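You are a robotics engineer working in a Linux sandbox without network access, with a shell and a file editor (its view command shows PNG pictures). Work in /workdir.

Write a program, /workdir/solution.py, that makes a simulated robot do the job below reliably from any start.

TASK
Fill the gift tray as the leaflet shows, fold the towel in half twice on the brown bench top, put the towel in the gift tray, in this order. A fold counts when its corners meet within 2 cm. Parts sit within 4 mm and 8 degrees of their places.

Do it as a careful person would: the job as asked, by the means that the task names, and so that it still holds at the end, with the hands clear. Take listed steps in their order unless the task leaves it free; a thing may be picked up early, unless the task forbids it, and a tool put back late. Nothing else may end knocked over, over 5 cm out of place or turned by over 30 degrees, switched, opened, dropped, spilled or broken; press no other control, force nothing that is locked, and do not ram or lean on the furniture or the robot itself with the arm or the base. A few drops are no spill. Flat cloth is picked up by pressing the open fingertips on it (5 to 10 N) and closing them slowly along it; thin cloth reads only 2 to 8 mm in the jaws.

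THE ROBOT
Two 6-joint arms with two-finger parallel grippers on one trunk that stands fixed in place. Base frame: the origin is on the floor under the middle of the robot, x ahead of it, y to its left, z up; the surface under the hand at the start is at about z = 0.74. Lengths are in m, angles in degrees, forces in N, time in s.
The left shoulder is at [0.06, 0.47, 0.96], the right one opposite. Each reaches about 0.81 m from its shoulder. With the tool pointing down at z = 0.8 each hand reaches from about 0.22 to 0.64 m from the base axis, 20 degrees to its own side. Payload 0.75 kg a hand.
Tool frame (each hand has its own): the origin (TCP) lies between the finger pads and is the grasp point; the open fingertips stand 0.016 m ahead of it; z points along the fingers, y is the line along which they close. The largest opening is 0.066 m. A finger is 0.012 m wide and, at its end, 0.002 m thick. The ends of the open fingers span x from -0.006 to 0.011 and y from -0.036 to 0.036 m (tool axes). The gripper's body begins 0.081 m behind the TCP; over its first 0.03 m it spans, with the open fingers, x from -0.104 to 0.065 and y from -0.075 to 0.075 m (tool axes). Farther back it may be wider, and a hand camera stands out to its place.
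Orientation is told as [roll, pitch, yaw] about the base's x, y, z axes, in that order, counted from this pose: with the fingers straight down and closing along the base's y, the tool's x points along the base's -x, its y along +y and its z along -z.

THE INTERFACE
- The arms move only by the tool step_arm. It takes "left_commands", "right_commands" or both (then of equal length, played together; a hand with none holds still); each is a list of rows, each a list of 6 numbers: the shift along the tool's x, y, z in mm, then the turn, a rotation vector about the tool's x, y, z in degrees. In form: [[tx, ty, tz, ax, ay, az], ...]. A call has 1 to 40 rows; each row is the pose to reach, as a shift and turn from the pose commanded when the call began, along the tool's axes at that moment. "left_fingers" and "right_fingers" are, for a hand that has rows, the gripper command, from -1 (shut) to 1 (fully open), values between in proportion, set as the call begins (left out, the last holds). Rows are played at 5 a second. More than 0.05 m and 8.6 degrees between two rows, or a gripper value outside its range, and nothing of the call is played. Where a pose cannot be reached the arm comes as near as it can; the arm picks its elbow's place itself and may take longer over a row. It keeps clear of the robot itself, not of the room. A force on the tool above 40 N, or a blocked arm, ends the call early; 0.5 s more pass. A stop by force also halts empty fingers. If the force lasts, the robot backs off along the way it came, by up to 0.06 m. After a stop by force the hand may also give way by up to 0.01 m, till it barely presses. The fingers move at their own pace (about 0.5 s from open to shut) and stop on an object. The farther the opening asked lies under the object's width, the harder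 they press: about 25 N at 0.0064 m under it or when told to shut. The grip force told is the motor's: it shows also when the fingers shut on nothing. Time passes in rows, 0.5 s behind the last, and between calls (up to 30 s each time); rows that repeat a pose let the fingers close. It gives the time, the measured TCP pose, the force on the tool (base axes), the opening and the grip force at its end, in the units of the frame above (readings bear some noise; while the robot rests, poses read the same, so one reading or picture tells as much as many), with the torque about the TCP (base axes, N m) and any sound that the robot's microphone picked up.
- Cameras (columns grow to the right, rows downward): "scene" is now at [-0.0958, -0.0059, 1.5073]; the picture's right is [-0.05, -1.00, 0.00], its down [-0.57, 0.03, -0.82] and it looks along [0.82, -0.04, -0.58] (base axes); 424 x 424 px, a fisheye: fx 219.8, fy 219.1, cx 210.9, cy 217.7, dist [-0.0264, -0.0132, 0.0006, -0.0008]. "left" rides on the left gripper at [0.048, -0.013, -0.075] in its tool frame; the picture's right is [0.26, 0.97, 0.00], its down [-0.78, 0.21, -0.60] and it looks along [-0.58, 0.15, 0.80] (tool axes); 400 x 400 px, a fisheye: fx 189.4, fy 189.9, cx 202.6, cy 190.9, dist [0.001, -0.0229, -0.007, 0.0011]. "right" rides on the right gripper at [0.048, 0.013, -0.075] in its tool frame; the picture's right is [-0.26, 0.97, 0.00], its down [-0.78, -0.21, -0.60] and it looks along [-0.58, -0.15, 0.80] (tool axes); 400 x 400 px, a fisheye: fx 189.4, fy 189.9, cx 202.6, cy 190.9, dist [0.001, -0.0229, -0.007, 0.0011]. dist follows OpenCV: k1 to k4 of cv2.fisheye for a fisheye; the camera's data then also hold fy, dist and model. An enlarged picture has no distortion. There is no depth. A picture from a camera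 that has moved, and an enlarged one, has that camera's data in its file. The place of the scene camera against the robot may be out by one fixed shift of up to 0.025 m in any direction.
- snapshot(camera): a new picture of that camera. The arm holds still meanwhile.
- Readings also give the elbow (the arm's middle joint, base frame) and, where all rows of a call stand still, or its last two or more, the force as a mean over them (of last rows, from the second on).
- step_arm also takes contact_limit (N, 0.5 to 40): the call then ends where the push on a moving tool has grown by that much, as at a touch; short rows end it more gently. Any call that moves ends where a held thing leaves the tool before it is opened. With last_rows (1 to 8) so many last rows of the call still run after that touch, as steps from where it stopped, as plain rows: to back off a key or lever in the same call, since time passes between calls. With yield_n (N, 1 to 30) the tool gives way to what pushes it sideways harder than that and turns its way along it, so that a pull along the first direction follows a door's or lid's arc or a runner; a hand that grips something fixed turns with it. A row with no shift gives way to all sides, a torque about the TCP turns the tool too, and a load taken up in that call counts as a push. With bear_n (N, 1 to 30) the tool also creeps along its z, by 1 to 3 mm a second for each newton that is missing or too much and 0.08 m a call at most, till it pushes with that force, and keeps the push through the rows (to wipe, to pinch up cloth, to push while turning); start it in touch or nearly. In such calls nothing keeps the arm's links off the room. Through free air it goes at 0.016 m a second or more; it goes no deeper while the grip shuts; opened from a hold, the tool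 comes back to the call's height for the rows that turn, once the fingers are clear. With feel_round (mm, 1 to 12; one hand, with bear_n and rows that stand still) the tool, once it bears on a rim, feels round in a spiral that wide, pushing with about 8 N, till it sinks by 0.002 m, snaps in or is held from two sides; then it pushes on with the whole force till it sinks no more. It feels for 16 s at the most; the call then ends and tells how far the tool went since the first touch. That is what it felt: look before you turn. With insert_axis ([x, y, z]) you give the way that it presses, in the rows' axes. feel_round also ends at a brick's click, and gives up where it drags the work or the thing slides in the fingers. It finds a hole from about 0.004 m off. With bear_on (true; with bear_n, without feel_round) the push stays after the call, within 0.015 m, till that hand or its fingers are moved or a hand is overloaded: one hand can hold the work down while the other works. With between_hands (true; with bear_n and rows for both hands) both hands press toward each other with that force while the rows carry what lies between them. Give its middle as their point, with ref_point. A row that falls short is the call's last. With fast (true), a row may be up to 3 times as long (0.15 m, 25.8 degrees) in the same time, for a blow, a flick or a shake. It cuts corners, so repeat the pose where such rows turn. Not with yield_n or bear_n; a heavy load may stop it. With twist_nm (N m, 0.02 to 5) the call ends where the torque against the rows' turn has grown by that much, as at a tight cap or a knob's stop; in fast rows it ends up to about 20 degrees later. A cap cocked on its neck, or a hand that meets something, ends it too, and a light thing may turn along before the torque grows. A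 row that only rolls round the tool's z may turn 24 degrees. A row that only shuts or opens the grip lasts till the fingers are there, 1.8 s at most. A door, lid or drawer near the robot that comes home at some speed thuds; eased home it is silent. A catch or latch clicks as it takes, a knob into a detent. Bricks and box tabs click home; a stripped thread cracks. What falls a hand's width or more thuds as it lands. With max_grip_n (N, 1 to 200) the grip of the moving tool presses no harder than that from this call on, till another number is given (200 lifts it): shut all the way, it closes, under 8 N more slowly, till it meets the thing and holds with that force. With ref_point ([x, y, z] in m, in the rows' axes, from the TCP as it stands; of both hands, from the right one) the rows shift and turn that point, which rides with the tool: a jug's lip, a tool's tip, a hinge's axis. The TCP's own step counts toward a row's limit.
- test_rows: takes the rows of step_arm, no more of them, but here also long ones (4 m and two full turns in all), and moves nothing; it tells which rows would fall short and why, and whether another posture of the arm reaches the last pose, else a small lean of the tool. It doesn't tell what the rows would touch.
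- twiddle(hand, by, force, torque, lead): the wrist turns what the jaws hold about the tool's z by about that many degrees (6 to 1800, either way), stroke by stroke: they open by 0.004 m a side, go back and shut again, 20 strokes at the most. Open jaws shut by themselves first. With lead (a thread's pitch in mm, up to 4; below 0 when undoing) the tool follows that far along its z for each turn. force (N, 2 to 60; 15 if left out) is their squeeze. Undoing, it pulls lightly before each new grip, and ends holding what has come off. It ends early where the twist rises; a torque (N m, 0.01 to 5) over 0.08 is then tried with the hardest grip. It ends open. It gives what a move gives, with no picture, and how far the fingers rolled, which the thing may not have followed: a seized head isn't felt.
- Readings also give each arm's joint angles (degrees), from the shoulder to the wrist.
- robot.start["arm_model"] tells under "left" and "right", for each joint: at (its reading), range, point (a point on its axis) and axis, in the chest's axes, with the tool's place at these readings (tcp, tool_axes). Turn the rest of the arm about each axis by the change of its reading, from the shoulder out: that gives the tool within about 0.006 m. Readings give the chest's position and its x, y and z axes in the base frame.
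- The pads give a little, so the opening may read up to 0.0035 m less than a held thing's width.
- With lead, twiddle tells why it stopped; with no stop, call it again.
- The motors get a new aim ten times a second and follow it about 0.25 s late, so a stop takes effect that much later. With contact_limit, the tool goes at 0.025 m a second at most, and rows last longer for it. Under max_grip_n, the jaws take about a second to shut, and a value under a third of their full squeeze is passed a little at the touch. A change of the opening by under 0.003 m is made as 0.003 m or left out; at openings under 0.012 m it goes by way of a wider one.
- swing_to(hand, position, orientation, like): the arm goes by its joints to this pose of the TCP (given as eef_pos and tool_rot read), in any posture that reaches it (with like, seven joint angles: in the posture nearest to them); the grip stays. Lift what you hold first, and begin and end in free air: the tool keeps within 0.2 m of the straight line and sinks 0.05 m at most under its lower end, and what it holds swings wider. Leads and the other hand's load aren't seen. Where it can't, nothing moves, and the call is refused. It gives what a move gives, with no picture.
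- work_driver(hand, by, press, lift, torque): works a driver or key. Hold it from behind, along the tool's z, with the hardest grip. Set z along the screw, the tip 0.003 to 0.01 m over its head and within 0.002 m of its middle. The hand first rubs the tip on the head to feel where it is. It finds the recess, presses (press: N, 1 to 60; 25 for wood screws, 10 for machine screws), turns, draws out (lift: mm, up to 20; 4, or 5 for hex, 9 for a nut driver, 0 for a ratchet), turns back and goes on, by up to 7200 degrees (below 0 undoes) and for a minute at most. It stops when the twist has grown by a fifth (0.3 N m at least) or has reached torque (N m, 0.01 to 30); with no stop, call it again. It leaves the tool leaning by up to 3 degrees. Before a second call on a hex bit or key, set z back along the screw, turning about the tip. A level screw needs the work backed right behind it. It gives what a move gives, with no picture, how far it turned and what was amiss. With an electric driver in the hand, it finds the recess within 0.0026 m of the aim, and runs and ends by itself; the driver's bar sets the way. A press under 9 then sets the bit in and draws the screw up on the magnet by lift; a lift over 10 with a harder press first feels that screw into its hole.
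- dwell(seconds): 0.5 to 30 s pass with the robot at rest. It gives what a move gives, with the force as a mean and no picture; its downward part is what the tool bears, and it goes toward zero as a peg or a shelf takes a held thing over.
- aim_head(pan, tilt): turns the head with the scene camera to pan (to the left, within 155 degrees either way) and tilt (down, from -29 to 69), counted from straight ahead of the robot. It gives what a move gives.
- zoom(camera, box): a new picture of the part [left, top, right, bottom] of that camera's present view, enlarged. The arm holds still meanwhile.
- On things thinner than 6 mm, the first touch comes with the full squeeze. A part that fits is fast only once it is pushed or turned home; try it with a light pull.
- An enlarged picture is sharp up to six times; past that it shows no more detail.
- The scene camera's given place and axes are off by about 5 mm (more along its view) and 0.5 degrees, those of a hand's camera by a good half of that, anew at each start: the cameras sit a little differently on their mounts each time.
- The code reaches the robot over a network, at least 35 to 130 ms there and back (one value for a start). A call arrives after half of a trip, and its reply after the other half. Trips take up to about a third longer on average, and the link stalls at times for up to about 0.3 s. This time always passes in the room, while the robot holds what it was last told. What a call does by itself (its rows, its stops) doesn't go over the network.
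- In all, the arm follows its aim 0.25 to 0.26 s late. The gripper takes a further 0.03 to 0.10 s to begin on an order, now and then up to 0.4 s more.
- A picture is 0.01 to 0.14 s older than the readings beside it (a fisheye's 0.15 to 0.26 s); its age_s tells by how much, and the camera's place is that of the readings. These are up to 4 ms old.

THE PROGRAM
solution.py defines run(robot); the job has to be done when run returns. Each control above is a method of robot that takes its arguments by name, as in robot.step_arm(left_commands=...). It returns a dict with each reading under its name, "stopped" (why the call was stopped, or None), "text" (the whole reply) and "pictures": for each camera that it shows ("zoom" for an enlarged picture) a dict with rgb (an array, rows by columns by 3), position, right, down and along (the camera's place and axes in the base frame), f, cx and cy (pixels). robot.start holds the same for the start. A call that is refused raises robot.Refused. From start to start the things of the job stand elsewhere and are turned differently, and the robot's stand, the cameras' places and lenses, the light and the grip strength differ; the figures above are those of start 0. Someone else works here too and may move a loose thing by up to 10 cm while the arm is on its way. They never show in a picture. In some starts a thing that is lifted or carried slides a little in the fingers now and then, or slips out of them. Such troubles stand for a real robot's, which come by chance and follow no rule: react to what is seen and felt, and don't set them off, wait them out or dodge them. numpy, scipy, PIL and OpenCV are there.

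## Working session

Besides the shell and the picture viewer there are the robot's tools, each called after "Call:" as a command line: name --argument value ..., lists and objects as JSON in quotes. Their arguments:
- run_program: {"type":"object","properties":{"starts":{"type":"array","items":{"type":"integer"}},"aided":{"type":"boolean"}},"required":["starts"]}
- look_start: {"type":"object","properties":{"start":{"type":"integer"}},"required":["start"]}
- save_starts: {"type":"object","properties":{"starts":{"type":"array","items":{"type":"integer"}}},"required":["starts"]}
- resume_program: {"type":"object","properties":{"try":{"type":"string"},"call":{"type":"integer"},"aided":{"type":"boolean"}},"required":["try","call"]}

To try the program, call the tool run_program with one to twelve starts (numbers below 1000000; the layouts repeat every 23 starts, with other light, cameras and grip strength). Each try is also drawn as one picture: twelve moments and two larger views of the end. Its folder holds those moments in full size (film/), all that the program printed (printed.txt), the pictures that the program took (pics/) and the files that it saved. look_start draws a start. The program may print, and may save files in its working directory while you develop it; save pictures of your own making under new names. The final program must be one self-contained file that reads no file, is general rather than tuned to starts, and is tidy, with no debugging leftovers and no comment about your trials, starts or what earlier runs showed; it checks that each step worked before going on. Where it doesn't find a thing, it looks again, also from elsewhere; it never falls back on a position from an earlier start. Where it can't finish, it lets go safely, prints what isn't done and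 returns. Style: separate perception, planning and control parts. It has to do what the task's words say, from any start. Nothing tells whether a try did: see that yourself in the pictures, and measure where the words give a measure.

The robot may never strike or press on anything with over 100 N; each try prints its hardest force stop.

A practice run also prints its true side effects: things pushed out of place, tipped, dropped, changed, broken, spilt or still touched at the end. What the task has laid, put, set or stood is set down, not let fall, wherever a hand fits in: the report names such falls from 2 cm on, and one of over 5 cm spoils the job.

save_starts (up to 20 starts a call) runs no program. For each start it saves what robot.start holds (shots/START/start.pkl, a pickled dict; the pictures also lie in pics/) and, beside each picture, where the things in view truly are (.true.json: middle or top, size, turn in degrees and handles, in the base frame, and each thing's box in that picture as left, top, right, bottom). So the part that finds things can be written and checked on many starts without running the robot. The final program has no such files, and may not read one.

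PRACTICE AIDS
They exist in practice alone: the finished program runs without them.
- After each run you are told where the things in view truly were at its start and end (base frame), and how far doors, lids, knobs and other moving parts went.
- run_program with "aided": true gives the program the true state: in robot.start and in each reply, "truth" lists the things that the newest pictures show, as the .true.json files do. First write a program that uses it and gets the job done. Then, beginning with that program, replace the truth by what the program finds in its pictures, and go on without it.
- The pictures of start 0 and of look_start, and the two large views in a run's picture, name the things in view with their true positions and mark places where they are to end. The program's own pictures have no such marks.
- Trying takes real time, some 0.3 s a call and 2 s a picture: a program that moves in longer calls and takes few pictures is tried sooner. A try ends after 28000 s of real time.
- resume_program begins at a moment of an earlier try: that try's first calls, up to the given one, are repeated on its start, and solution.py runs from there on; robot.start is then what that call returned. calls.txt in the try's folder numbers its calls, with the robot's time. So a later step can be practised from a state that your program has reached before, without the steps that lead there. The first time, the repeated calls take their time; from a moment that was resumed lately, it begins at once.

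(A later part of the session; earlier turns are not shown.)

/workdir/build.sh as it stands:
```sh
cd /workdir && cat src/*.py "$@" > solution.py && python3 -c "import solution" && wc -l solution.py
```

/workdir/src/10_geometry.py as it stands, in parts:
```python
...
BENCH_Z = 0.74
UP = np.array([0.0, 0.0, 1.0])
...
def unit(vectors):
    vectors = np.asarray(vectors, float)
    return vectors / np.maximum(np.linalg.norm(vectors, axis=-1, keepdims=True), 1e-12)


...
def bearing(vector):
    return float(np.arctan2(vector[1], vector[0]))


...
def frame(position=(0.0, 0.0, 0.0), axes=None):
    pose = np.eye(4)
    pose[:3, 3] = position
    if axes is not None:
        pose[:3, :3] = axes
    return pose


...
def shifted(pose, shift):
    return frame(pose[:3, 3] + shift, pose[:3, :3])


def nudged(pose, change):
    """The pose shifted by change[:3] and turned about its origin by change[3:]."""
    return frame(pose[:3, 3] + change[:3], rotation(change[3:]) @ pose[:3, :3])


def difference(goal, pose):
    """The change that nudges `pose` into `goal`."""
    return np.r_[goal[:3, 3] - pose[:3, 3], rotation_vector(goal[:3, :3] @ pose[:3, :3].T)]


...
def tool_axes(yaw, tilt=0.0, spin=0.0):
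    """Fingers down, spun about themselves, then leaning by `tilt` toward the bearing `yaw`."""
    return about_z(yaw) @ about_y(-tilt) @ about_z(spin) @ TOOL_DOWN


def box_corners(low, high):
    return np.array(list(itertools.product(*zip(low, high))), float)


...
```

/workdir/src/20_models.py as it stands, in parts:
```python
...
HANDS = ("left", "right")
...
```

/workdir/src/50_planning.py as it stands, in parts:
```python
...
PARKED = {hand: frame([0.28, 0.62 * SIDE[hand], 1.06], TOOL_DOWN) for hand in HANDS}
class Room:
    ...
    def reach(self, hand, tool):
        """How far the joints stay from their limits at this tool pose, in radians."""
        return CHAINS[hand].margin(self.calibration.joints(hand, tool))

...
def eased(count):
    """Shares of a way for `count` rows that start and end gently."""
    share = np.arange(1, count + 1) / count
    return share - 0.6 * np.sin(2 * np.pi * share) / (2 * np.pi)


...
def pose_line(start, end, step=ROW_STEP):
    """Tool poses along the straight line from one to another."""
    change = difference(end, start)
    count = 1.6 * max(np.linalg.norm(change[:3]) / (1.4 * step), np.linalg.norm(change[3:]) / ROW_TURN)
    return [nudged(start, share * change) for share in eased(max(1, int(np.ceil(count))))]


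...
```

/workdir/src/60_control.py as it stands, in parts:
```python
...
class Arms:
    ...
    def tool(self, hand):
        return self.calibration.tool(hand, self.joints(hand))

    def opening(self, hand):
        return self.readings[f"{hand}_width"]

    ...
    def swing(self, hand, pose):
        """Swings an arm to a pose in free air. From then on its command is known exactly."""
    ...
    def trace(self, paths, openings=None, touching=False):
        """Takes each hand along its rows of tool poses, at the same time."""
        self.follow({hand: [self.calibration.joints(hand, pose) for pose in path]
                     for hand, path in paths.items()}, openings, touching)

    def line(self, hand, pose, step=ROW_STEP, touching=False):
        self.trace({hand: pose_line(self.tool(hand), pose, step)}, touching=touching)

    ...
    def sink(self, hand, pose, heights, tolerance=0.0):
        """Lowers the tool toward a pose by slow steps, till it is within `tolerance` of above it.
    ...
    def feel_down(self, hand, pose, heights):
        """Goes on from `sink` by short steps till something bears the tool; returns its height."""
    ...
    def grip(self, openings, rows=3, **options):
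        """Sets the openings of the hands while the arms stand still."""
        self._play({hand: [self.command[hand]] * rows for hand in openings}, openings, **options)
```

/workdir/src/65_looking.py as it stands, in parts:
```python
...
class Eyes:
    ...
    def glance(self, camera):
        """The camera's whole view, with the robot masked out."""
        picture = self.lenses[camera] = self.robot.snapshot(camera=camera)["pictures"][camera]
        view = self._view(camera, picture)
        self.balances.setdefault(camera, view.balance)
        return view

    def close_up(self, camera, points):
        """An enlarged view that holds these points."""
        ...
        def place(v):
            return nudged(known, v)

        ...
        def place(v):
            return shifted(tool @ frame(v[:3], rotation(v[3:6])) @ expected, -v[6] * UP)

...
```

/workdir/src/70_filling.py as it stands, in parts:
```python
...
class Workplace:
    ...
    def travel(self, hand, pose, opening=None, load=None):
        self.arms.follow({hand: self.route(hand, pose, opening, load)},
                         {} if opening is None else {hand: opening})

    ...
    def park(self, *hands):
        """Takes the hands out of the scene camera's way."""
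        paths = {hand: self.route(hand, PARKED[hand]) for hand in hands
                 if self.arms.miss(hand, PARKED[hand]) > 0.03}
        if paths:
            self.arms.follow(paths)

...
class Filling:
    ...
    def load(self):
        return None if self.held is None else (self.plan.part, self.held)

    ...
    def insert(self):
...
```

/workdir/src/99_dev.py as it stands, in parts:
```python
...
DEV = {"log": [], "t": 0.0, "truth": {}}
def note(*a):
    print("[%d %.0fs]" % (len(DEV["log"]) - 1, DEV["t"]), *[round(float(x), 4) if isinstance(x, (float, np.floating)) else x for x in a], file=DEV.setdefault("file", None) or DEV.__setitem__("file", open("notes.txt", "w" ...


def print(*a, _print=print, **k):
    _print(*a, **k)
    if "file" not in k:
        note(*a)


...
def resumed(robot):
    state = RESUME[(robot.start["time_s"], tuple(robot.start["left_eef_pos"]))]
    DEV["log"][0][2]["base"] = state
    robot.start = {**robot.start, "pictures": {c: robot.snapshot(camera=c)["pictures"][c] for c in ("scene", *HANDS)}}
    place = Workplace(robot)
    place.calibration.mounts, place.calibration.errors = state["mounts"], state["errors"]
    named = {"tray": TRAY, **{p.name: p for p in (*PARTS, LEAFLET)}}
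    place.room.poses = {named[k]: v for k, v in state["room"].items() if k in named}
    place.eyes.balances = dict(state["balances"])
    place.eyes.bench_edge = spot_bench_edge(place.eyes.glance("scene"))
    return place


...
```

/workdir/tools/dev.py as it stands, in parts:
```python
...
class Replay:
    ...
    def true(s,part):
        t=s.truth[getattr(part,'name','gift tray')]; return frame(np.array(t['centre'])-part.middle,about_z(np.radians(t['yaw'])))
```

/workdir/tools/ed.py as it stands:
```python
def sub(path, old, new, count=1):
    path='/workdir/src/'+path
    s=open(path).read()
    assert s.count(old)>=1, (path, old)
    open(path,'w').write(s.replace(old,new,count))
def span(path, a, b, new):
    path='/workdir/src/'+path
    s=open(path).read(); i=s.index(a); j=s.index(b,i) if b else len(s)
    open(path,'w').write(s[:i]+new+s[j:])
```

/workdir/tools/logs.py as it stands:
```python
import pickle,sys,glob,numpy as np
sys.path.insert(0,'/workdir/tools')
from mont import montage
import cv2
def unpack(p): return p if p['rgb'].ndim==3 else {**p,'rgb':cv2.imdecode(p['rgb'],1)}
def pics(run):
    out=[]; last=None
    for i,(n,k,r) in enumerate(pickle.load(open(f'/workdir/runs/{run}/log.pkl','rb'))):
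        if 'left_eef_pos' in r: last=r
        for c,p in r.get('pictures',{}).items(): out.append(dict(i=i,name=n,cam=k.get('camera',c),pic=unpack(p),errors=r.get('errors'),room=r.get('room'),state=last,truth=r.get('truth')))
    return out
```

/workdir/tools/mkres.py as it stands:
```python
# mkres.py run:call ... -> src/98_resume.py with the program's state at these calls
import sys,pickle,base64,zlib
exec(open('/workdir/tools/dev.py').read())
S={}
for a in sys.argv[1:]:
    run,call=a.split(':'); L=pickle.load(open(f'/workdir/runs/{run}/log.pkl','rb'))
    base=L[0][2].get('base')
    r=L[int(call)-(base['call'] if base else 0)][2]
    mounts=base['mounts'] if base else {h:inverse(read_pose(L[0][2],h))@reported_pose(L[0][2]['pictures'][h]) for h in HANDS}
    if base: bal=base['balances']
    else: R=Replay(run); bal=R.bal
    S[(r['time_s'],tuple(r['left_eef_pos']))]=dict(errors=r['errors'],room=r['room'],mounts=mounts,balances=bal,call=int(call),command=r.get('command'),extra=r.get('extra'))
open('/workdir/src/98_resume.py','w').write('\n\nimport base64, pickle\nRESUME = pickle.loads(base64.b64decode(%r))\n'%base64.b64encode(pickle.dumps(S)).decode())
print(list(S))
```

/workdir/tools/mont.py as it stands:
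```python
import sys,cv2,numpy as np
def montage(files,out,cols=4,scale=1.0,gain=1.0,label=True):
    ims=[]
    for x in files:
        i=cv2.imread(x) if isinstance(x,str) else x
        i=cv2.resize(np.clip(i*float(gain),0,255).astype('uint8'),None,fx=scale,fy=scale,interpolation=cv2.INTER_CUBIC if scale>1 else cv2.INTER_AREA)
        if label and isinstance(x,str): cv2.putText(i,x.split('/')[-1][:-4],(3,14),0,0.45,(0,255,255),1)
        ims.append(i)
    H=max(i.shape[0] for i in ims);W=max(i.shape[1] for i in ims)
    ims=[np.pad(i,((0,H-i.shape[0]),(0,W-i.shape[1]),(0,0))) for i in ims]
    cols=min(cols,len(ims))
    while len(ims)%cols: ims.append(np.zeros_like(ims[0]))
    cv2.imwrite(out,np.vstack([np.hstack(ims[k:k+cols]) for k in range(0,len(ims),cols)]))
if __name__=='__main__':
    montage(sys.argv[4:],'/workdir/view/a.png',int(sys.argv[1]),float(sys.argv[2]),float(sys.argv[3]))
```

```bash
cd /workdir && python3 - <<'EOF'
exec(open('/workdir/tools/ed.py').read())
s=open('tools/mkres.py').read()
s=s.replace("    r=L[int(call)-(base['call'] if base else 0)][2]\n","    i=int(call)-(base['call'] if base else 0); r={}\n    for e in L[:i+1]: r.update(e[2])\n")
open('tools/mkres.py','w').write(s)
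sub('99_dev.py','''RESUME[(robot.start["time_s"], tuple(robot.start["left_eef_pos"]))]''','''RESUME[min(RESUME, key=lambda k: abs(k[0] - robot.start["time_s"]) + 1000 * np.abs(np.subtract(k[1], robot.start["left_eef_pos"])).sum())]''')
EOF
python3 tools/mkres.py 010_start2:188 010_start3:229 010_start5:297 010_start7:213; cat > exp/tlib.py <<'EOF'


def corners():
    return np.array(DEV["truth"]["towel"]["own_corners"])


def look(place, tag="", box=((0.24, -0.15, 0.74), (0.66, 0.55, 0.8))):
    place.eyes.close_up("scene", box_corners(*box))
    t = DEV["truth"]["towel"]
    note("LOOK", tag, (corners() * 1000).round().astype(int).tolist(), {k: v for k, v in t.items() if k not in ("name", "box", "centre") and "corner" not in k})


def tip_pose(point, axes):
    """tool pose whose fingertips' lowest edge is at point"""
    tips = np.array([[0.010, 0, 0.016], [-0.004, 0, 0.018]]) @ axes.T
    low = tips[np.argmin(tips[:, 2])]
    mid = tips.mean(0)
    return frame(point - [mid[0], mid[1], low[2]], axes)


def pinch(place, hand, point, axes, opening=0.036, force=7):
    arms = place.arms
    pose = tip_pose(np.array([point[0], point[1], BENCH_Z]), axes)
    note("reach", np.degrees(place.room.reach(hand, pose)))
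    place.travel(hand, shifted(pose, 0.06 * UP), opening)
    place.eyes.glance(hand)
    arms.sink(hand, pose, (0.04, 0.022, 0.014))
    down = (axes.T @ -UP).tolist()
    arms.grip({hand: opening}, 5, bear_n=force, insert_axis=down)
    note("pressed", 1000 * difference(arms.tool(hand), pose), arms.readings[hand + "_force"])
    for share in (0.66, 0.33, 0.0):
        arms.grip({hand: opening * share}, 3, bear_n=force, insert_axis=down)
    note("pinched", arms.opening(hand), 1000 * difference(arms.tool(hand), pose), arms.readings[hand + "_force"])
    arms.line(hand, shifted(pose, 0.03 * UP), 0.01)
    note("lifted", arms.opening(hand))
    place.eyes.glance(hand)


def both(place, goals, step=0.02):
    """goals: hand -> list of (point, axes); straight legs played together"""
    arms = place.arms
    now = {h: arms.tool(h) for h in goals}
    paths = {h: [] for h in goals}
    for legs in zip(*goals.values()):
        ends = {h: tip_pose(np.array(p, float), a) for h, (p, a) in zip(goals, legs)}
        n = max(len(pose_line(now[h], ends[h], step)) for h in goals)
        for h in goals:
            paths[h] += [nudged(now[h], s * difference(ends[h], now[h])) for s in eased(n)]
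        now = ends
    note("margins", [round(np.degrees(min(place.room.reach(h, p) for p in paths[h]))) for h in goals])
    arms.trace(paths)
    note("at", [(arms.opening(h), arms.readings[h + "_force"], (1000 * (arms.tool(h) - now[h])[:3, 3]).round().tolist()) for h in goals])


rad = np.radians
EOF
sh build.sh exp/tlib.py exp/t1.py
```

```text
[(337.5, (0.2749, 0.6204, 1.0614)), (431.6, (0.2724, 0.6219, 1.0633)), (501.7, (0.2756, 0.617, 1.0601)), (389.3, (0.2799, 0.6187, 1.0605))]
2071 solution.py
```

Call:
resume_program --try "010_start2" --call 188 --aided true

```text
start 2: the program ran to its end; ended at 405 s after 44 calls; force stops 0; side effects: hair towel is still touched; picture: runs/012_start2/film.png
truly, at the start (base frame, m): gift tray middle [0.449, -0.286, 0.76], turned 91.0 degrees; hair mask jar middle [0.4, -0.053, 0.765], turned 105.0 degrees; shampoo bar box middle [0.33, -0.08, 0.775], turned -94.0 degrees; hair oil bottle middle [0.508, -0.047, 0.785], turned -54.0 degrees; hair tie box middle [0.509, 0.024, 0.78], turned 73.0 degrees; hair mist bottle middle [0.579, -0.033, 0.789], turned -60.0 degrees; conditioner bottle middle [0.283, 0.023, 0.799], turned -172.0 degrees; towel middle [0.404, 0.303, 0.757], its own corners [[0.321, 0.422, 0.743], [0.415, 0.323, 0.743], [0.549, 0.191, 0.743], [0.3, 0.17, 0.743]], 36% lying open; brown bench top top [0.605, 0.02, 0.74], turned -90.0 degrees; gift tray top [0.449, -0.253, 0.744], turned 91.0 degrees
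truly, at the end (base frame, m): gift tray middle [0.451, -0.285, 0.76], turned 91.0 degrees; shampoo bar box middle [0.518, -0.372, 0.779], turned -89.0 degrees; hair oil bottle middle [0.47, -0.373, 0.789], turned -100.0 degrees; hair tie box middle [0.423, -0.374, 0.784], turned 91.0 degrees; hair mist bottle middle [0.378, -0.374, 0.793], turned -134.0 degrees; conditioner bottle middle [0.325, -0.375, 0.803], turned 144.0 degrees; towel middle [0.461, 0.217, 0.748], its own corners [[0.512, 0.424, 0.749], [0.373, 0.47, 0.743], [0.312, -0.012, 0.747], [0.509, -0.044, 0.764]], 78% lying open; brown bench top top [0.605, 0.02, 0.74], turned -90.0 degrees; gift tray top [0.451, -0.252, 0.744], turned 91.0 degrees; gift set leaflet middle [0.753, -0.242, 0.873], turned -85.0 degrees
```

```bash
cd /workdir; cut -c1-190 runs/012_start2/notes.txt; cat > tools/seq.py <<'EOF'
# seq.py run cam cols scale [first last]: montage of a run's pictures
import sys; sys.path.insert(0,'/workdir/tools')
from logs import *
run,cam,cols,size=sys.argv[1],sys.argv[2],int(sys.argv[3]),int(sys.argv[4])
sel=[int(x) for x in sys.argv[5].split(',')] if len(sys.argv)>5 and ',' in sys.argv[5] else None
a,b=(int(sys.argv[5]),int(sys.argv[6])) if len(sys.argv)>6 else (0,9999)
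ims=[]
for p in pics(run):
    kind='zoom' if p['name']=='zoom' else 'snap'
    if (sel and p['i'] in sel) or (not sel and a<=p['i']<=b and p['i']>4*(a==0) and (cam=='all' or cam==kind or cam==p['cam'] or cam=='hands' and p['cam']!='scene')):
        im=p['pic']['rgb'][...,::-1].astype(np.float32); im=np.clip(im*min(3,105/np.median(im[100:300,100:300])),0,255).astype(np.uint8)
        im=cv2.resize(im,(size,size*im.shape[0]//im.shape[1]),interpolation=cv2.INTER_AREA if size<im.shape[1] else cv2.INTER_CUBIC); cv2.putText(im,str(p['i']),(3,16),0,0.6,(0,255,255),2); ims.append(im)
montage(ims,'/workdir/view/a.png',cols)
EOF
python3 tools/seq.py 012_start2 all 4 380
```

```text
[7 340s] LOOK start [[321, 422, 743], [415, 323, 743], [549, 191, 743], [300, 170, 743]] {'top_z': 0.794, 'lies_open': 0.36}
[7 340s] reach 3.7737
[11 355s]   sink 0.04 [ 0.2  1.5  1.2  2.3 -0.9  4.6]
[12 357s]   sink 0.022 [ 0.3  1.1  0.6  6.   0.8 -1. ]
[13 358s]   sink 0.014 [ 0.7  2.6  3.1 10.3  0.6 -1.5]
[14 360s] pressed [ 0.7  4.5  6.5 18.  -3.6 -0.5] [-3.8, -16.9, 10.1]
[17 370s] pinched 0.0036 [  0.9   9.8   6.1  36.5 -11.7   1.5] [-2.7, -9.8, 12.3]
[18 371s] lifted 0.0032
[20 371s] LOOK right pinched [[321, 422, 743], [415, 323, 743], [534, 173, 743], [297, 168, 759]] {'top_z': 0.794, 'lies_open': 0.37}
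[20 371s] reach 16.4688
[23 377s]   sink 0.04 [-1.7  0.3 -2.4  2.   3.  -0.7]
[24 379s]   sink 0.022 [-2.3  0.8 -1.3  2.5  9.2 -0.6]
[25 381s]   sink 0.014 [-2.1  0.2 -2.8  0.2  9.7 -2.2]
[26 383s] pressed [-0.4 -0.   4.7 -1.4  2.5 -2.2] [-6.9, 0.9, 12.4]
[29 388s] pinched 0.0061 [  3.9  -0.    3.6   1.5 -12.1   4.8] [-2.6, 1.0, 13.0]
[30 390s] lifted 0.0043
[32 390s] LOOK left pinched [[323, 419, 756], [416, 324, 743], [534, 173, 743], [298, 168, 764]] {'top_z': 0.794, 'lies_open': 0.37}
[32 390s] margins [23, 8]
[33 393s] at [(0.004, [-0.1, 0.3, -7.6], [-0.0, 1.0, 0.0]), (0.0032, [5.9, 17.9, -5.1], [-1.0, 0.0, -6.0])]
[34 393s] LOOK half up [[314, 439, 879], [405, 371, 743], [476, 45, 743], [310, 82, 892]] {'top_z': 0.916, 'lies_open': 0.59}
[34 393s] margins [32, 13]
[35 396s] at [(0.004, [-9.3, 1.8, -6.8], [2.0, -0.0, -3.0]), (0.0032, [-0.3, 2.6, -8.4], [0.0, 0.0, -5.0])]
[36 396s] LOOK up [[344, 427, 1027], [366, 443, 852], [297, 22, 821], [342, 3, 1044]] {'top_z': 1.063, 'lies_open': 0.29}
[36 396s] margins [32, 28]
[37 397s] at [(0.004, [9.9, -1.0, 2.5], [-1.0, -1.0, 0.0]), (0.0032, [8.3, 14.7, 3.9], [1.0, 0.0, -0.0])]
[38 397s] LOOK up [[342, 426, 1030], [374, 438, 854], [303, 6, 825], [343, -17, 1049]] {'top_z': 1.066, 'lies_open': 0.26}
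[38 397s] margins [32, 27]
[39 398s] at [(0.004, [7.8, -2.4, 1.7], [-1.0, -1.0, 0.0]), (0.0032, [9.1, 13.8, 2.6], [0.0, 0.0, 0.0])]
[40 398s] LOOK up [[342, 427, 1030], [380, 439, 854], [307, -4, 825], [342, -31, 1049]] {'top_z': 1.067, 'lies_open': 0.22}
[40 398s] margins [32, 26]
[41 400s] at [(0.004, [7.5, -3.0, 3.5], [0.0, -1.0, 0.0]), (0.0032, [8.8, 14.6, 2.6], [-1.0, 1.0, -0.0])]
[42 400s] LOOK up [[343, 427, 1030], [377, 437, 853], [354, -18, 819], [341, -44, 1048]] {'top_z': 1.067, 'lies_open': 0.15}
[42 400s] margins [29, 0]
[43 405s] at [(0.0043, [-12.9, 0.6, 2.5], [-1.0, -4.0, -3.0]), (0.0032, [-9.7, -6.2, 7.8], [-3.0, 3.0, -5.0])]
[44 405s] LOOK laid [[512, 424, 749], [373, 470, 743], [312, -12, 747], [509, -44, 764]] {'top_z': 0.785, 'lies_open': 0.78}
[44 405s] real 192.612 cpu 0.9121
```

View /workdir/view/a.png

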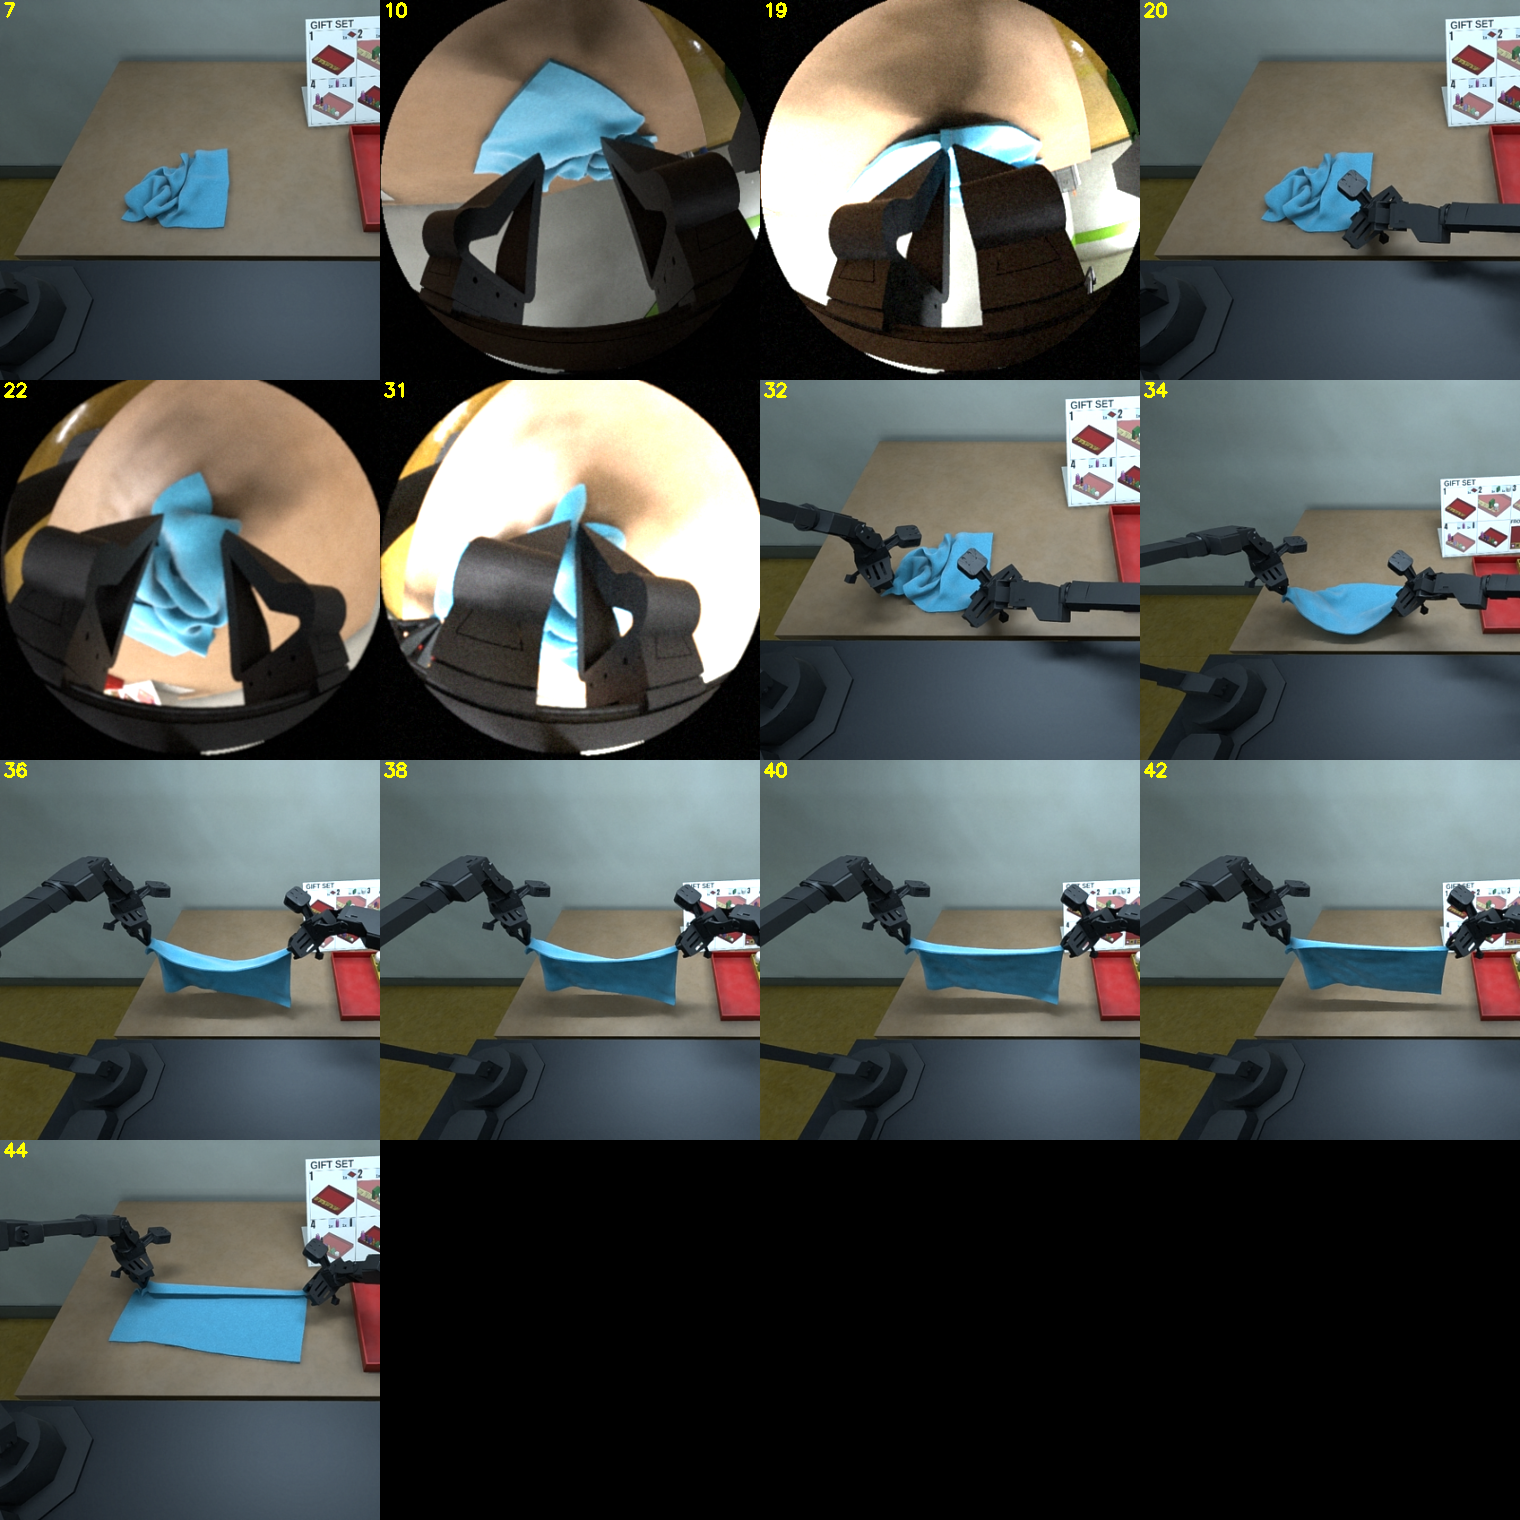

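```bash
cd /workdir && python3 - <<'EOF'
import glob,json,numpy as np
for s in range(23):
    tr=json.load(open(glob.glob(f'/workdir/shots/{s}/pics/*scene.true.json')[0])); things=tr if isinstance(tr,list) else tr.get('things',tr)
    t=[t for t in things if t['name']=='towel'][0]; c=np.array(t['own_corners'])[:,:2]
    tray=[t for t in things if t['name']=='gift tray' and 'centre' in t][0]; a=np.radians(tray['yaw'])
    b=[t for t in things if 'bench' in t['name']][0]; top=b.get('centre',b.get('top'))
    lf=[t for t in things if 'leaflet' in t['name']]
    print(s,'c4',c[3],'c1',c[0],'yaw %.0f'%np.degrees(np.arctan2(*(c[2]-c[3])[::-1])),'rR %.2f'%np.hypot(c[3][0]-.06,c[3][1]+.47),'trayleft %.2f'%(tray['centre'][1]+.125*abs(np.sin(a))+.16*abs(np.cos(a))),'edges %.3f %.3f'%(top[0]-.37,top[1]+.615))
EOF
cat >> exp/tlib.py <<'EOF'


def pinch(place, hand, point, axes, opening=0.03):
    arms = place.arms
    pose = tip_pose(np.array([point[0], point[1], BENCH_Z]), axes)
    place.travel(hand, shifted(pose, 0.06 * UP), opening)
    arms.sink(hand, pose, (0.04, 0.022, 0.013))
    arms.feel_down(hand, pose, (0.006, 0.001, -0.003, -0.007, -0.011))
    for share in (0.6, 0.3, 0.0):
        arms.grip({hand: opening * share}, 2)
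    note("pinched", np.degrees(place.room.reach(hand, pose)), arms.opening(hand), 1000 * difference(arms.tool(hand), pose), arms.readings[hand + "_force"])
    arms.line(hand, shifted(pose, 0.03 * UP), 0.01)
    note("lifted", arms.opening(hand))
    place.eyes.glance(hand)


def let_go(place, hands, opening=0.04):
    arms = place.arms
    arms.grip({h: 0.015 for h in hands}, 2)
    arms.grip({h: opening for h in hands}, 2)
    arms.trace({h: pose_line(arms.tool(h), shifted(arms.tool(h), 0.09 * UP), 0.015) for h in hands})


def P(x, y, h):
    return np.array([x, y, BENCH_Z + h])
EOF
cat > exp/t2.py <<'EOF'


def experiment(place):
    arms = place.arms
    for hand in HANDS:
        arms.swing(hand, PARKED[hand])
    look(place, "start")
    c = corners()
    AR, AL = tool_axes(rad(45), rad(25)), tool_axes(rad(-45), rad(0))
    d4 = unit(unit(c[2] - c[3]) + unit(c[0] - c[3]))
    pinch(place, "right", c[3] + 0.022 * d4, tool_axes(rad(62), rad(47)))
    d1 = unit((np.array(DEV["truth"]["towel"]["centre"]) - c[0]) * [1, 1, 0])
    pinch(place, "left", c[0] + 0.018 * d1, tool_axes(bearing(d1), 0))
    yl, yr, xn = 0.42, -0.02, 0.335
    both(place, {"left": [(P(0.35, 0.42, 0.16), AL), (P(0.45, yl, 0.30), AL), (P(0.57, yl, 0.28), AL)],
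                 "right": [(P(0.35, 0.08, 0.16), AR), (P(0.45, yr, 0.30), AR), (P(0.57, yr, 0.28), AR)]})
    look(place, "up", ((0.24, -0.15, 0.74), (0.66, 0.55, 1.05)))
    both(place, {"left": [(P(0.56, yl, 0.22), AL), (P(xn + 0.04, yl, 0.03), AL), (P(xn, yl, 0.008), AL)],
                 "right": [(P(0.56, yr, 0.22), AR), (P(xn + 0.04, yr, 0.03), AR), (P(xn, yr, 0.008), AR)]})
    look(place, "laid")
    let_go(place, HANDS)
    look(place, "let go")
    c = corners()
    u, v = unit(c[0] - c[3]), unit(c[2] - c[3] + c[1] - c[0])
    pinch(place, "right", c[3] + 0.016 * (u + v), AR)
    pinch(place, "left", c[0] + 0.016 * (v - u), AL)
    look(place, "pinched")
    yl, yr = 0.425, -0.025
    both(place, {"left": [(P(0.36, yl, 0.15), AL), (P(0.36, yl, 0.29), AL), (P(0.31, yl, 0.26), AL)],
                 "right": [(P(0.36, yr, 0.15), AR), (P(0.36, yr, 0.29), AR), (P(0.31, yr, 0.26), AR)]})
    look(place, "up", ((0.24, -0.15, 0.74), (0.66, 0.55, 1.05)))
    both(place, {"left": [(P(0.32, yl, 0.22), AL), (P(0.47, yl, 0.10), AL)],
                 "right": [(P(0.32, yr, 0.22), AR), (P(0.47, yr, 0.10), AR)]})
    look(place, "half laid")
    c = corners()
    u = unit((c[1] - c[2]) * [1, 1, 0]); v = np.cross(u, UP)
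    gl, gr = c[1] + 0.016 * v - 0.025 * u, c[2] + 0.016 * v + 0.025 * u
    gl[2] = gr[2] = BENCH_Z
    both(place, {"left": [(gl + 0.07 * v + 0.08 * UP, AL), (gl + 0.02 * v + 0.035 * UP, AL), (gl + 0.012 * UP, AL)],
                 "right": [(gr + 0.07 * v + 0.08 * UP, AR), (gr + 0.02 * v + 0.035 * UP, AR), (gr + 0.012 * UP, AR)]})
    look(place, "folded")
    let_go(place, HANDS)
    place.park("right")
    look(place, "let go")
    c = corners()
    u = unit((c[1] - c[2]) * [1, 1, 0]); v = np.cross(u, UP)
    a, b = (c[0] + c[1]) / 2 + 0.058 * v - 0.012 * u, (c[2] + c[3]) / 2 + 0.058 * v + 0.012 * u
    A0, A1 = tool_axes(bearing(-u), rad(45)), tool_axes(bearing(-u), rad(10))
    pinch(place, "left", a, A0)
    a[2] = b[2] = BENCH_Z
    legs = [(a + (b - a) * s + h * UP, tool_axes(bearing(-u), rad(t))) for s, h, t in ((0.15, 0.1, 35), (0.5, 0.2, 15), (0.85, 0.09, 10), (1.0, 0.025, 10))]
    both(place, {"left": legs[:2]})
    look(place, "over")
    both(place, {"left": legs[2:]})
    look(place, "second")
    let_go(place, ["left"])
    place.eyes.glance("left")
    place.park("left")
    look(place, "done", ((0.24, -0.15, 0.74), (0.55, 0.3, 0.8)))
EOF
sh build.sh exp/tlib.py exp/t2.py
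```

```text
0 c4 [0.341 0.088] c1 [0.282 0.316] yaw 22 rR 0.62 trayleft -0.22 edges 0.235 0.635
1 c4 [0.413 0.232] c1 [0.395 0.468] yaw 15 rR 0.79 trayleft -0.13 edges 0.285 0.735
2 c4 [0.3  0.17] c1 [0.321 0.422] yaw 5 rR 0.68 trayleft -0.16 edges 0.235 0.635
3 c4 [0.375 0.184] c1 [0.343 0.429] yaw 14 rR 0.73 trayleft -0.13 edges 0.285 0.685
4 c4 [0.317 0.168] c1 [0.314 0.411] yaw 9 rR 0.69 trayleft -0.16 edges 0.235 0.635
5 c4 [0.39 0.14] c1 [0.336 0.363] yaw 22 rR 0.69 trayleft -0.22 edges 0.235 0.635
6 c4 [0.339 0.105] c1 [0.261 0.33 ] yaw 33 rR 0.64 trayleft -0.20 edges 0.235 0.635
7 c4 [0.375 0.106] c1 [0.295 0.322] yaw 24 rR 0.66 trayleft -0.23 edges 0.235 0.635
8 c4 [0.385 0.018] c1 [0.38  0.271] yaw 10 rR 0.59 trayleft -0.31 edges 0.235 0.535
9 c4 [0.287 0.011] c1 [0.245 0.245] yaw 16 rR 0.53 trayleft -0.26 edges 0.235 0.535
10 c4 [0.274 0.146] c1 [0.275 0.381] yaw 5 rR 0.65 trayleft -0.18 edges 0.235 0.635
11 c4 [0.34  0.218] c1 [0.304 0.456] yaw 16 rR 0.74 trayleft -0.08 edges 0.235 0.735
12 c4 [0.216 0.231] c1 [0.257 0.47 ] yaw -3 rR 0.72 trayleft -0.12 edges 0.185 0.735
13 c4 [0.413 0.217] c1 [0.465 0.442] yaw -7 rR 0.77 trayleft -0.09 edges 0.285 0.685
14 c4 [0.299 0.088] c1 [0.3  0.32] yaw 4 rR 0.61 trayleft -0.20 edges 0.235 0.585
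15 c4 [0.338 0.172] c1 [0.296 0.407] yaw 17 rR 0.70 trayleft -0.17 edges 0.185 0.685
16 c4 [0.414 0.121] c1 [0.35  0.345] yaw 24 rR 0.69 trayleft -0.16 edges 0.235 0.635
17 c4 [0.341 0.086] c1 [0.294 0.315] yaw 18 rR 0.62 trayleft -0.25 edges 0.235 0.585
18 c4 [0.316 0.116] c1 [0.255 0.351] yaw 31 rR 0.64 trayleft -0.19 edges 0.235 0.635
19 c4 [0.422 0.202] c1 [0.417 0.432] yaw 12 rR 0.76 trayleft -0.15 edges 0.285 0.685
20 c4 [0.453 0.162] c1 [0.397 0.395] yaw 21 rR 0.74 trayleft -0.12 edges 0.285 0.685
21 c4 [0.285 0.289] c1 [0.353 0.523] yaw -9 rR 0.79 trayleft -0.07 edges 0.235 0.735
22 c4 [0.297 0.093] c1 [0.248 0.324] yaw 18 rR 0.61 trayleft -0.19 edges 0.235 0.635
2130 solution.py
```

Call:
resume_program --try "010_start2" --call 188 --aided true

```text
start 2: the program ran to its end; ended at 412 s after 40 calls; force stops 1, the hardest at 40 N; side effects: none; picture: runs/013_start2/film.png
truly, at the start (base frame, m): gift tray middle [0.449, -0.286, 0.76], turned 91.0 degrees; hair mask jar middle [0.4, -0.053, 0.765], turned 105.0 degrees; shampoo bar box middle [0.33, -0.08, 0.775], turned -94.0 degrees; hair oil bottle middle [0.508, -0.047, 0.785], turned -54.0 degrees; hair tie box middle [0.509, 0.024, 0.78], turned 73.0 degrees; hair mist bottle middle [0.579, -0.033, 0.789], turned -60.0 degrees; conditioner bottle middle [0.283, 0.023, 0.799], turned -172.0 degrees; towel middle [0.404, 0.303, 0.757], its own corners [[0.321, 0.422, 0.743], [0.415, 0.323, 0.743], [0.549, 0.191, 0.743], [0.3, 0.17, 0.743]], 36% lying open; brown bench top top [0.605, 0.02, 0.74], turned -90.0 degrees; gift tray top [0.449, -0.253, 0.744], turned 91.0 degrees
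truly, at the end (base frame, m): gift tray middle [0.451, -0.285, 0.76], turned 91.0 degrees; hair mask jar middle [0.575, -0.372, 0.769], turned 90.0 degrees; shampoo bar box middle [0.518, -0.372, 0.779], turned -89.0 degrees; hair oil bottle middle [0.47, -0.373, 0.789], turned -100.0 degrees; hair tie box middle [0.423, -0.374, 0.784], turned 91.0 degrees; hair mist bottle middle [0.378, -0.374, 0.793], turned -134.0 degrees; conditioner bottle middle [0.325, -0.375, 0.803], turned 144.0 degrees; towel middle [0.464, 0.341, 0.751], its own corners [[0.322, 0.417, 0.753], [0.528, 0.407, 0.743], [0.533, 0.163, 0.743], [0.29, 0.246, 0.744]], 48% lying open; brown bench top top [0.605, 0.02, 0.74], turned -90.0 degrees; gift tray top [0.451, -0.252, 0.744], turned 91.0 degrees
^^^^^^^^^^^^^^^
                for hand, path in paths.items()}, openings or {})
                ^^^^^^^^^^^^^^^^^^^^^^^^^^^^^^^^^^^^^^^^^^^^^^^^^
  File "solution.py", line 1381, in _play
    raise Setback(f"the arm {trouble}")
<run_path>.Setback: the arm stopped in row 12 (right hand): the force on the tool passed its limit at 40 N (the readings are from after the stop); the commanded pose is now the measured one
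```

```bash
cd /workdir && ls src exp tools && wc -l src/*.py exp/*.py && cat runs/013_start2/notes.txt && cat runs/013_start2/calls.txt | tail -45
```

```text
exp:
e1.py
e2.py
lib.py
t1.py
t2.py
tlib.py

src:
00_head.py
10_geometry.py
20_models.py
30_perception.py
35_calibration.py
50_planning.py
60_control.py
65_looking.py
70_filling.py
90_run.py
98_resume.py
99_dev.py

tools:
armerr.py
armfit.py
bundle.py
dev.py
ed.py
inhand.py
lag.py
lagfit.py
logs.py
mkres.py
mont.py
plans.py
refit.py
seq.py
servo.py
sheet.py
    12 src/00_head.py
   127 src/10_geometry.py
   391 src/20_models.py
   364 src/30_perception.py
    72 src/35_calibration.py
   296 src/50_planning.py
   168 src/60_control.py
   166 src/65_looking.py
   272 src/70_filling.py
     9 src/90_run.py
     4 src/98_resume.py
   110 src/99_dev.py
    31 exp/e1.py
    28 exp/e2.py
    74 exp/lib.py
    25 exp/t1.py
    59 exp/t2.py
    80 exp/tlib.py
  2288 total
[7 340s] LOOK start [[321, 422, 743], [415, 323, 743], [549, 191, 743], [300, 170, 743]] {'top_z': 0.794, 'lies_open': 0.36}
[10 354s]   sink 0.04 [ 0.5  0.9  0.9  3.1 -1.3 -2.5]
[11 356s]   sink 0.022 [ 0.7  1.8  1.3  6.8 -1.2  0.8]
[12 358s]   sink 0.013 [ 0.3  1.3  1.8  8.5 -4.4  3.1]
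[13 360s]   feel 0.006 [ 0.5  0.7  7.7 -0.4 -2.5 -0.9] 6.5 6.2
[14 361s]   feel 0.001 [ 1.2  3.1  6.8 11.2 -7.2 -1. ] 10.1 6.2
[15 363s]   feel -0.003 [ 1.6  4.3  6.  20.  -8.7  5.3] 12.2 6.2
[18 371s] pinched 3.1798 0.0 [ 1.   5.3  6.3 19.8 -5.9  5.7] [-3.2, -10.2, 9.8]
[19 373s] lifted 0.0
[22 378s]   sink 0.04 [-1.  -0.2 -2.   0.5  2.  -5. ]
[23 380s]   sink 0.022 [-0.5 -0.6 -1.2  1.7  0.5  0.3]
[24 382s]   sink 0.013 [-0.8  0.1 -1.8  0.9  2.   0.4]
[25 384s]   feel 0.006 [-0.5  0.2  4.1 -1.4  2.5  0.5] 5.5 5.4
[26 385s]   feel 0.001 [-0.3  0.1  1.4 -0.8  4.9 -1.2] 14.1 5.4
[29 389s] pinched 15.8944 0.004 [ 2.6  0.1  1.6  2.7 -7.3  2.2] [-1.1, 1.1, 11.1]
[30 391s] lifted 0.004
[31 391s] margins [19, -11]
[32 398s] at [(0.0036, [-23.1, 2.0, -9.2], [-1.0, -2.0, -2.0]), (0.0, [0.3, 0.3, 1.1], [-26.0, -22.0, -17.0])]
[33 398s] LOOK up [[557, 430, 1025], [569, 466, 802], [536, 165, 743], [291, 243, 745]] {'top_z': 1.029, 'lies_open': 0.4}
[33 398s] margins [18, -11]
[34 403s] at [(0.0036, [9.6, -0.5, -5.9], [2.0, 0.0, 1.0]), (0.0, [1.6, 2.3, 4.6], [-0.0, 0.0, -0.0])]
[35 403s] LOOK laid [[326, 432, 754], [528, 407, 743], [533, 163, 743], [289, 245, 744]] {'top_z': 0.785, 'lies_open': 0.48}
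[39 409s] LOOK let go [[322, 417, 753], [528, 407, 743], [533, 163, 743], [290, 246, 744]] {'top_z': 0.785, 'lies_open': 0.48}
[40 412s] ^^^^^^^^^^^^^^^
                for hand, path in paths.items()}, openings or {})
                ^^^^^^^^^^^^^^^^^^^^^^^^^^^^^^^^^^^^^^^^^^^^^^^^^
  File "solution.py", line 1381, in _play
    raise Setback(f"the arm {trouble}")
<run_path>.Setback: the arm stopped in row 12 (right hand): the force on the tool passed its limit at 40 N (the readings are from after the stop); the commanded pose is now the measured one

[40 412s] real 176.0102 cpu 0.9004
184 331.7 s step_arm
185 334.1 s step_arm
186 334.2 s snapshot
187 337.5 s step_arm
188 337.6 s snapshot
189 337.8 s snapshot
190 337.9 s snapshot
191 338.1 s snapshot
192 338.2 s snapshot
193 339.1 s swing_to
194 339.9 s swing_to
195 340.1 s zoom
196 348.8 s step_arm
197 352.0 s step_arm
198 354.1 s step_arm
199 356.1 s step_arm
200 358.1 s step_arm
201 359.8 s step_arm
202 361.2 s step_arm
203 362.9 s step_arm
204 364.1 s step_arm
205 365.3 s step_arm
206 371.2 s step_arm
207 372.6 s step_arm
208 372.8 s snapshot
209 376.4 s step_arm
210 378.5 s step_arm
211 380.5 s step_arm
212 382.4 s step_arm
213 383.6 s step_arm
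214 384.9 s step_arm
215 386.5 s step_arm
216 387.7 s step_arm
217 389.2 s step_arm
218 390.8 s step_arm
219 390.9 s snapshot
220 397.6 s step_arm
221 397.8 s zoom
222 403.2 s step_arm
223 403.4 s zoom
224 405.1 s step_arm
225 406.3 s step_arm
226 408.6 s step_arm
227 408.7 s zoom
228 411.6 s step_arm
```

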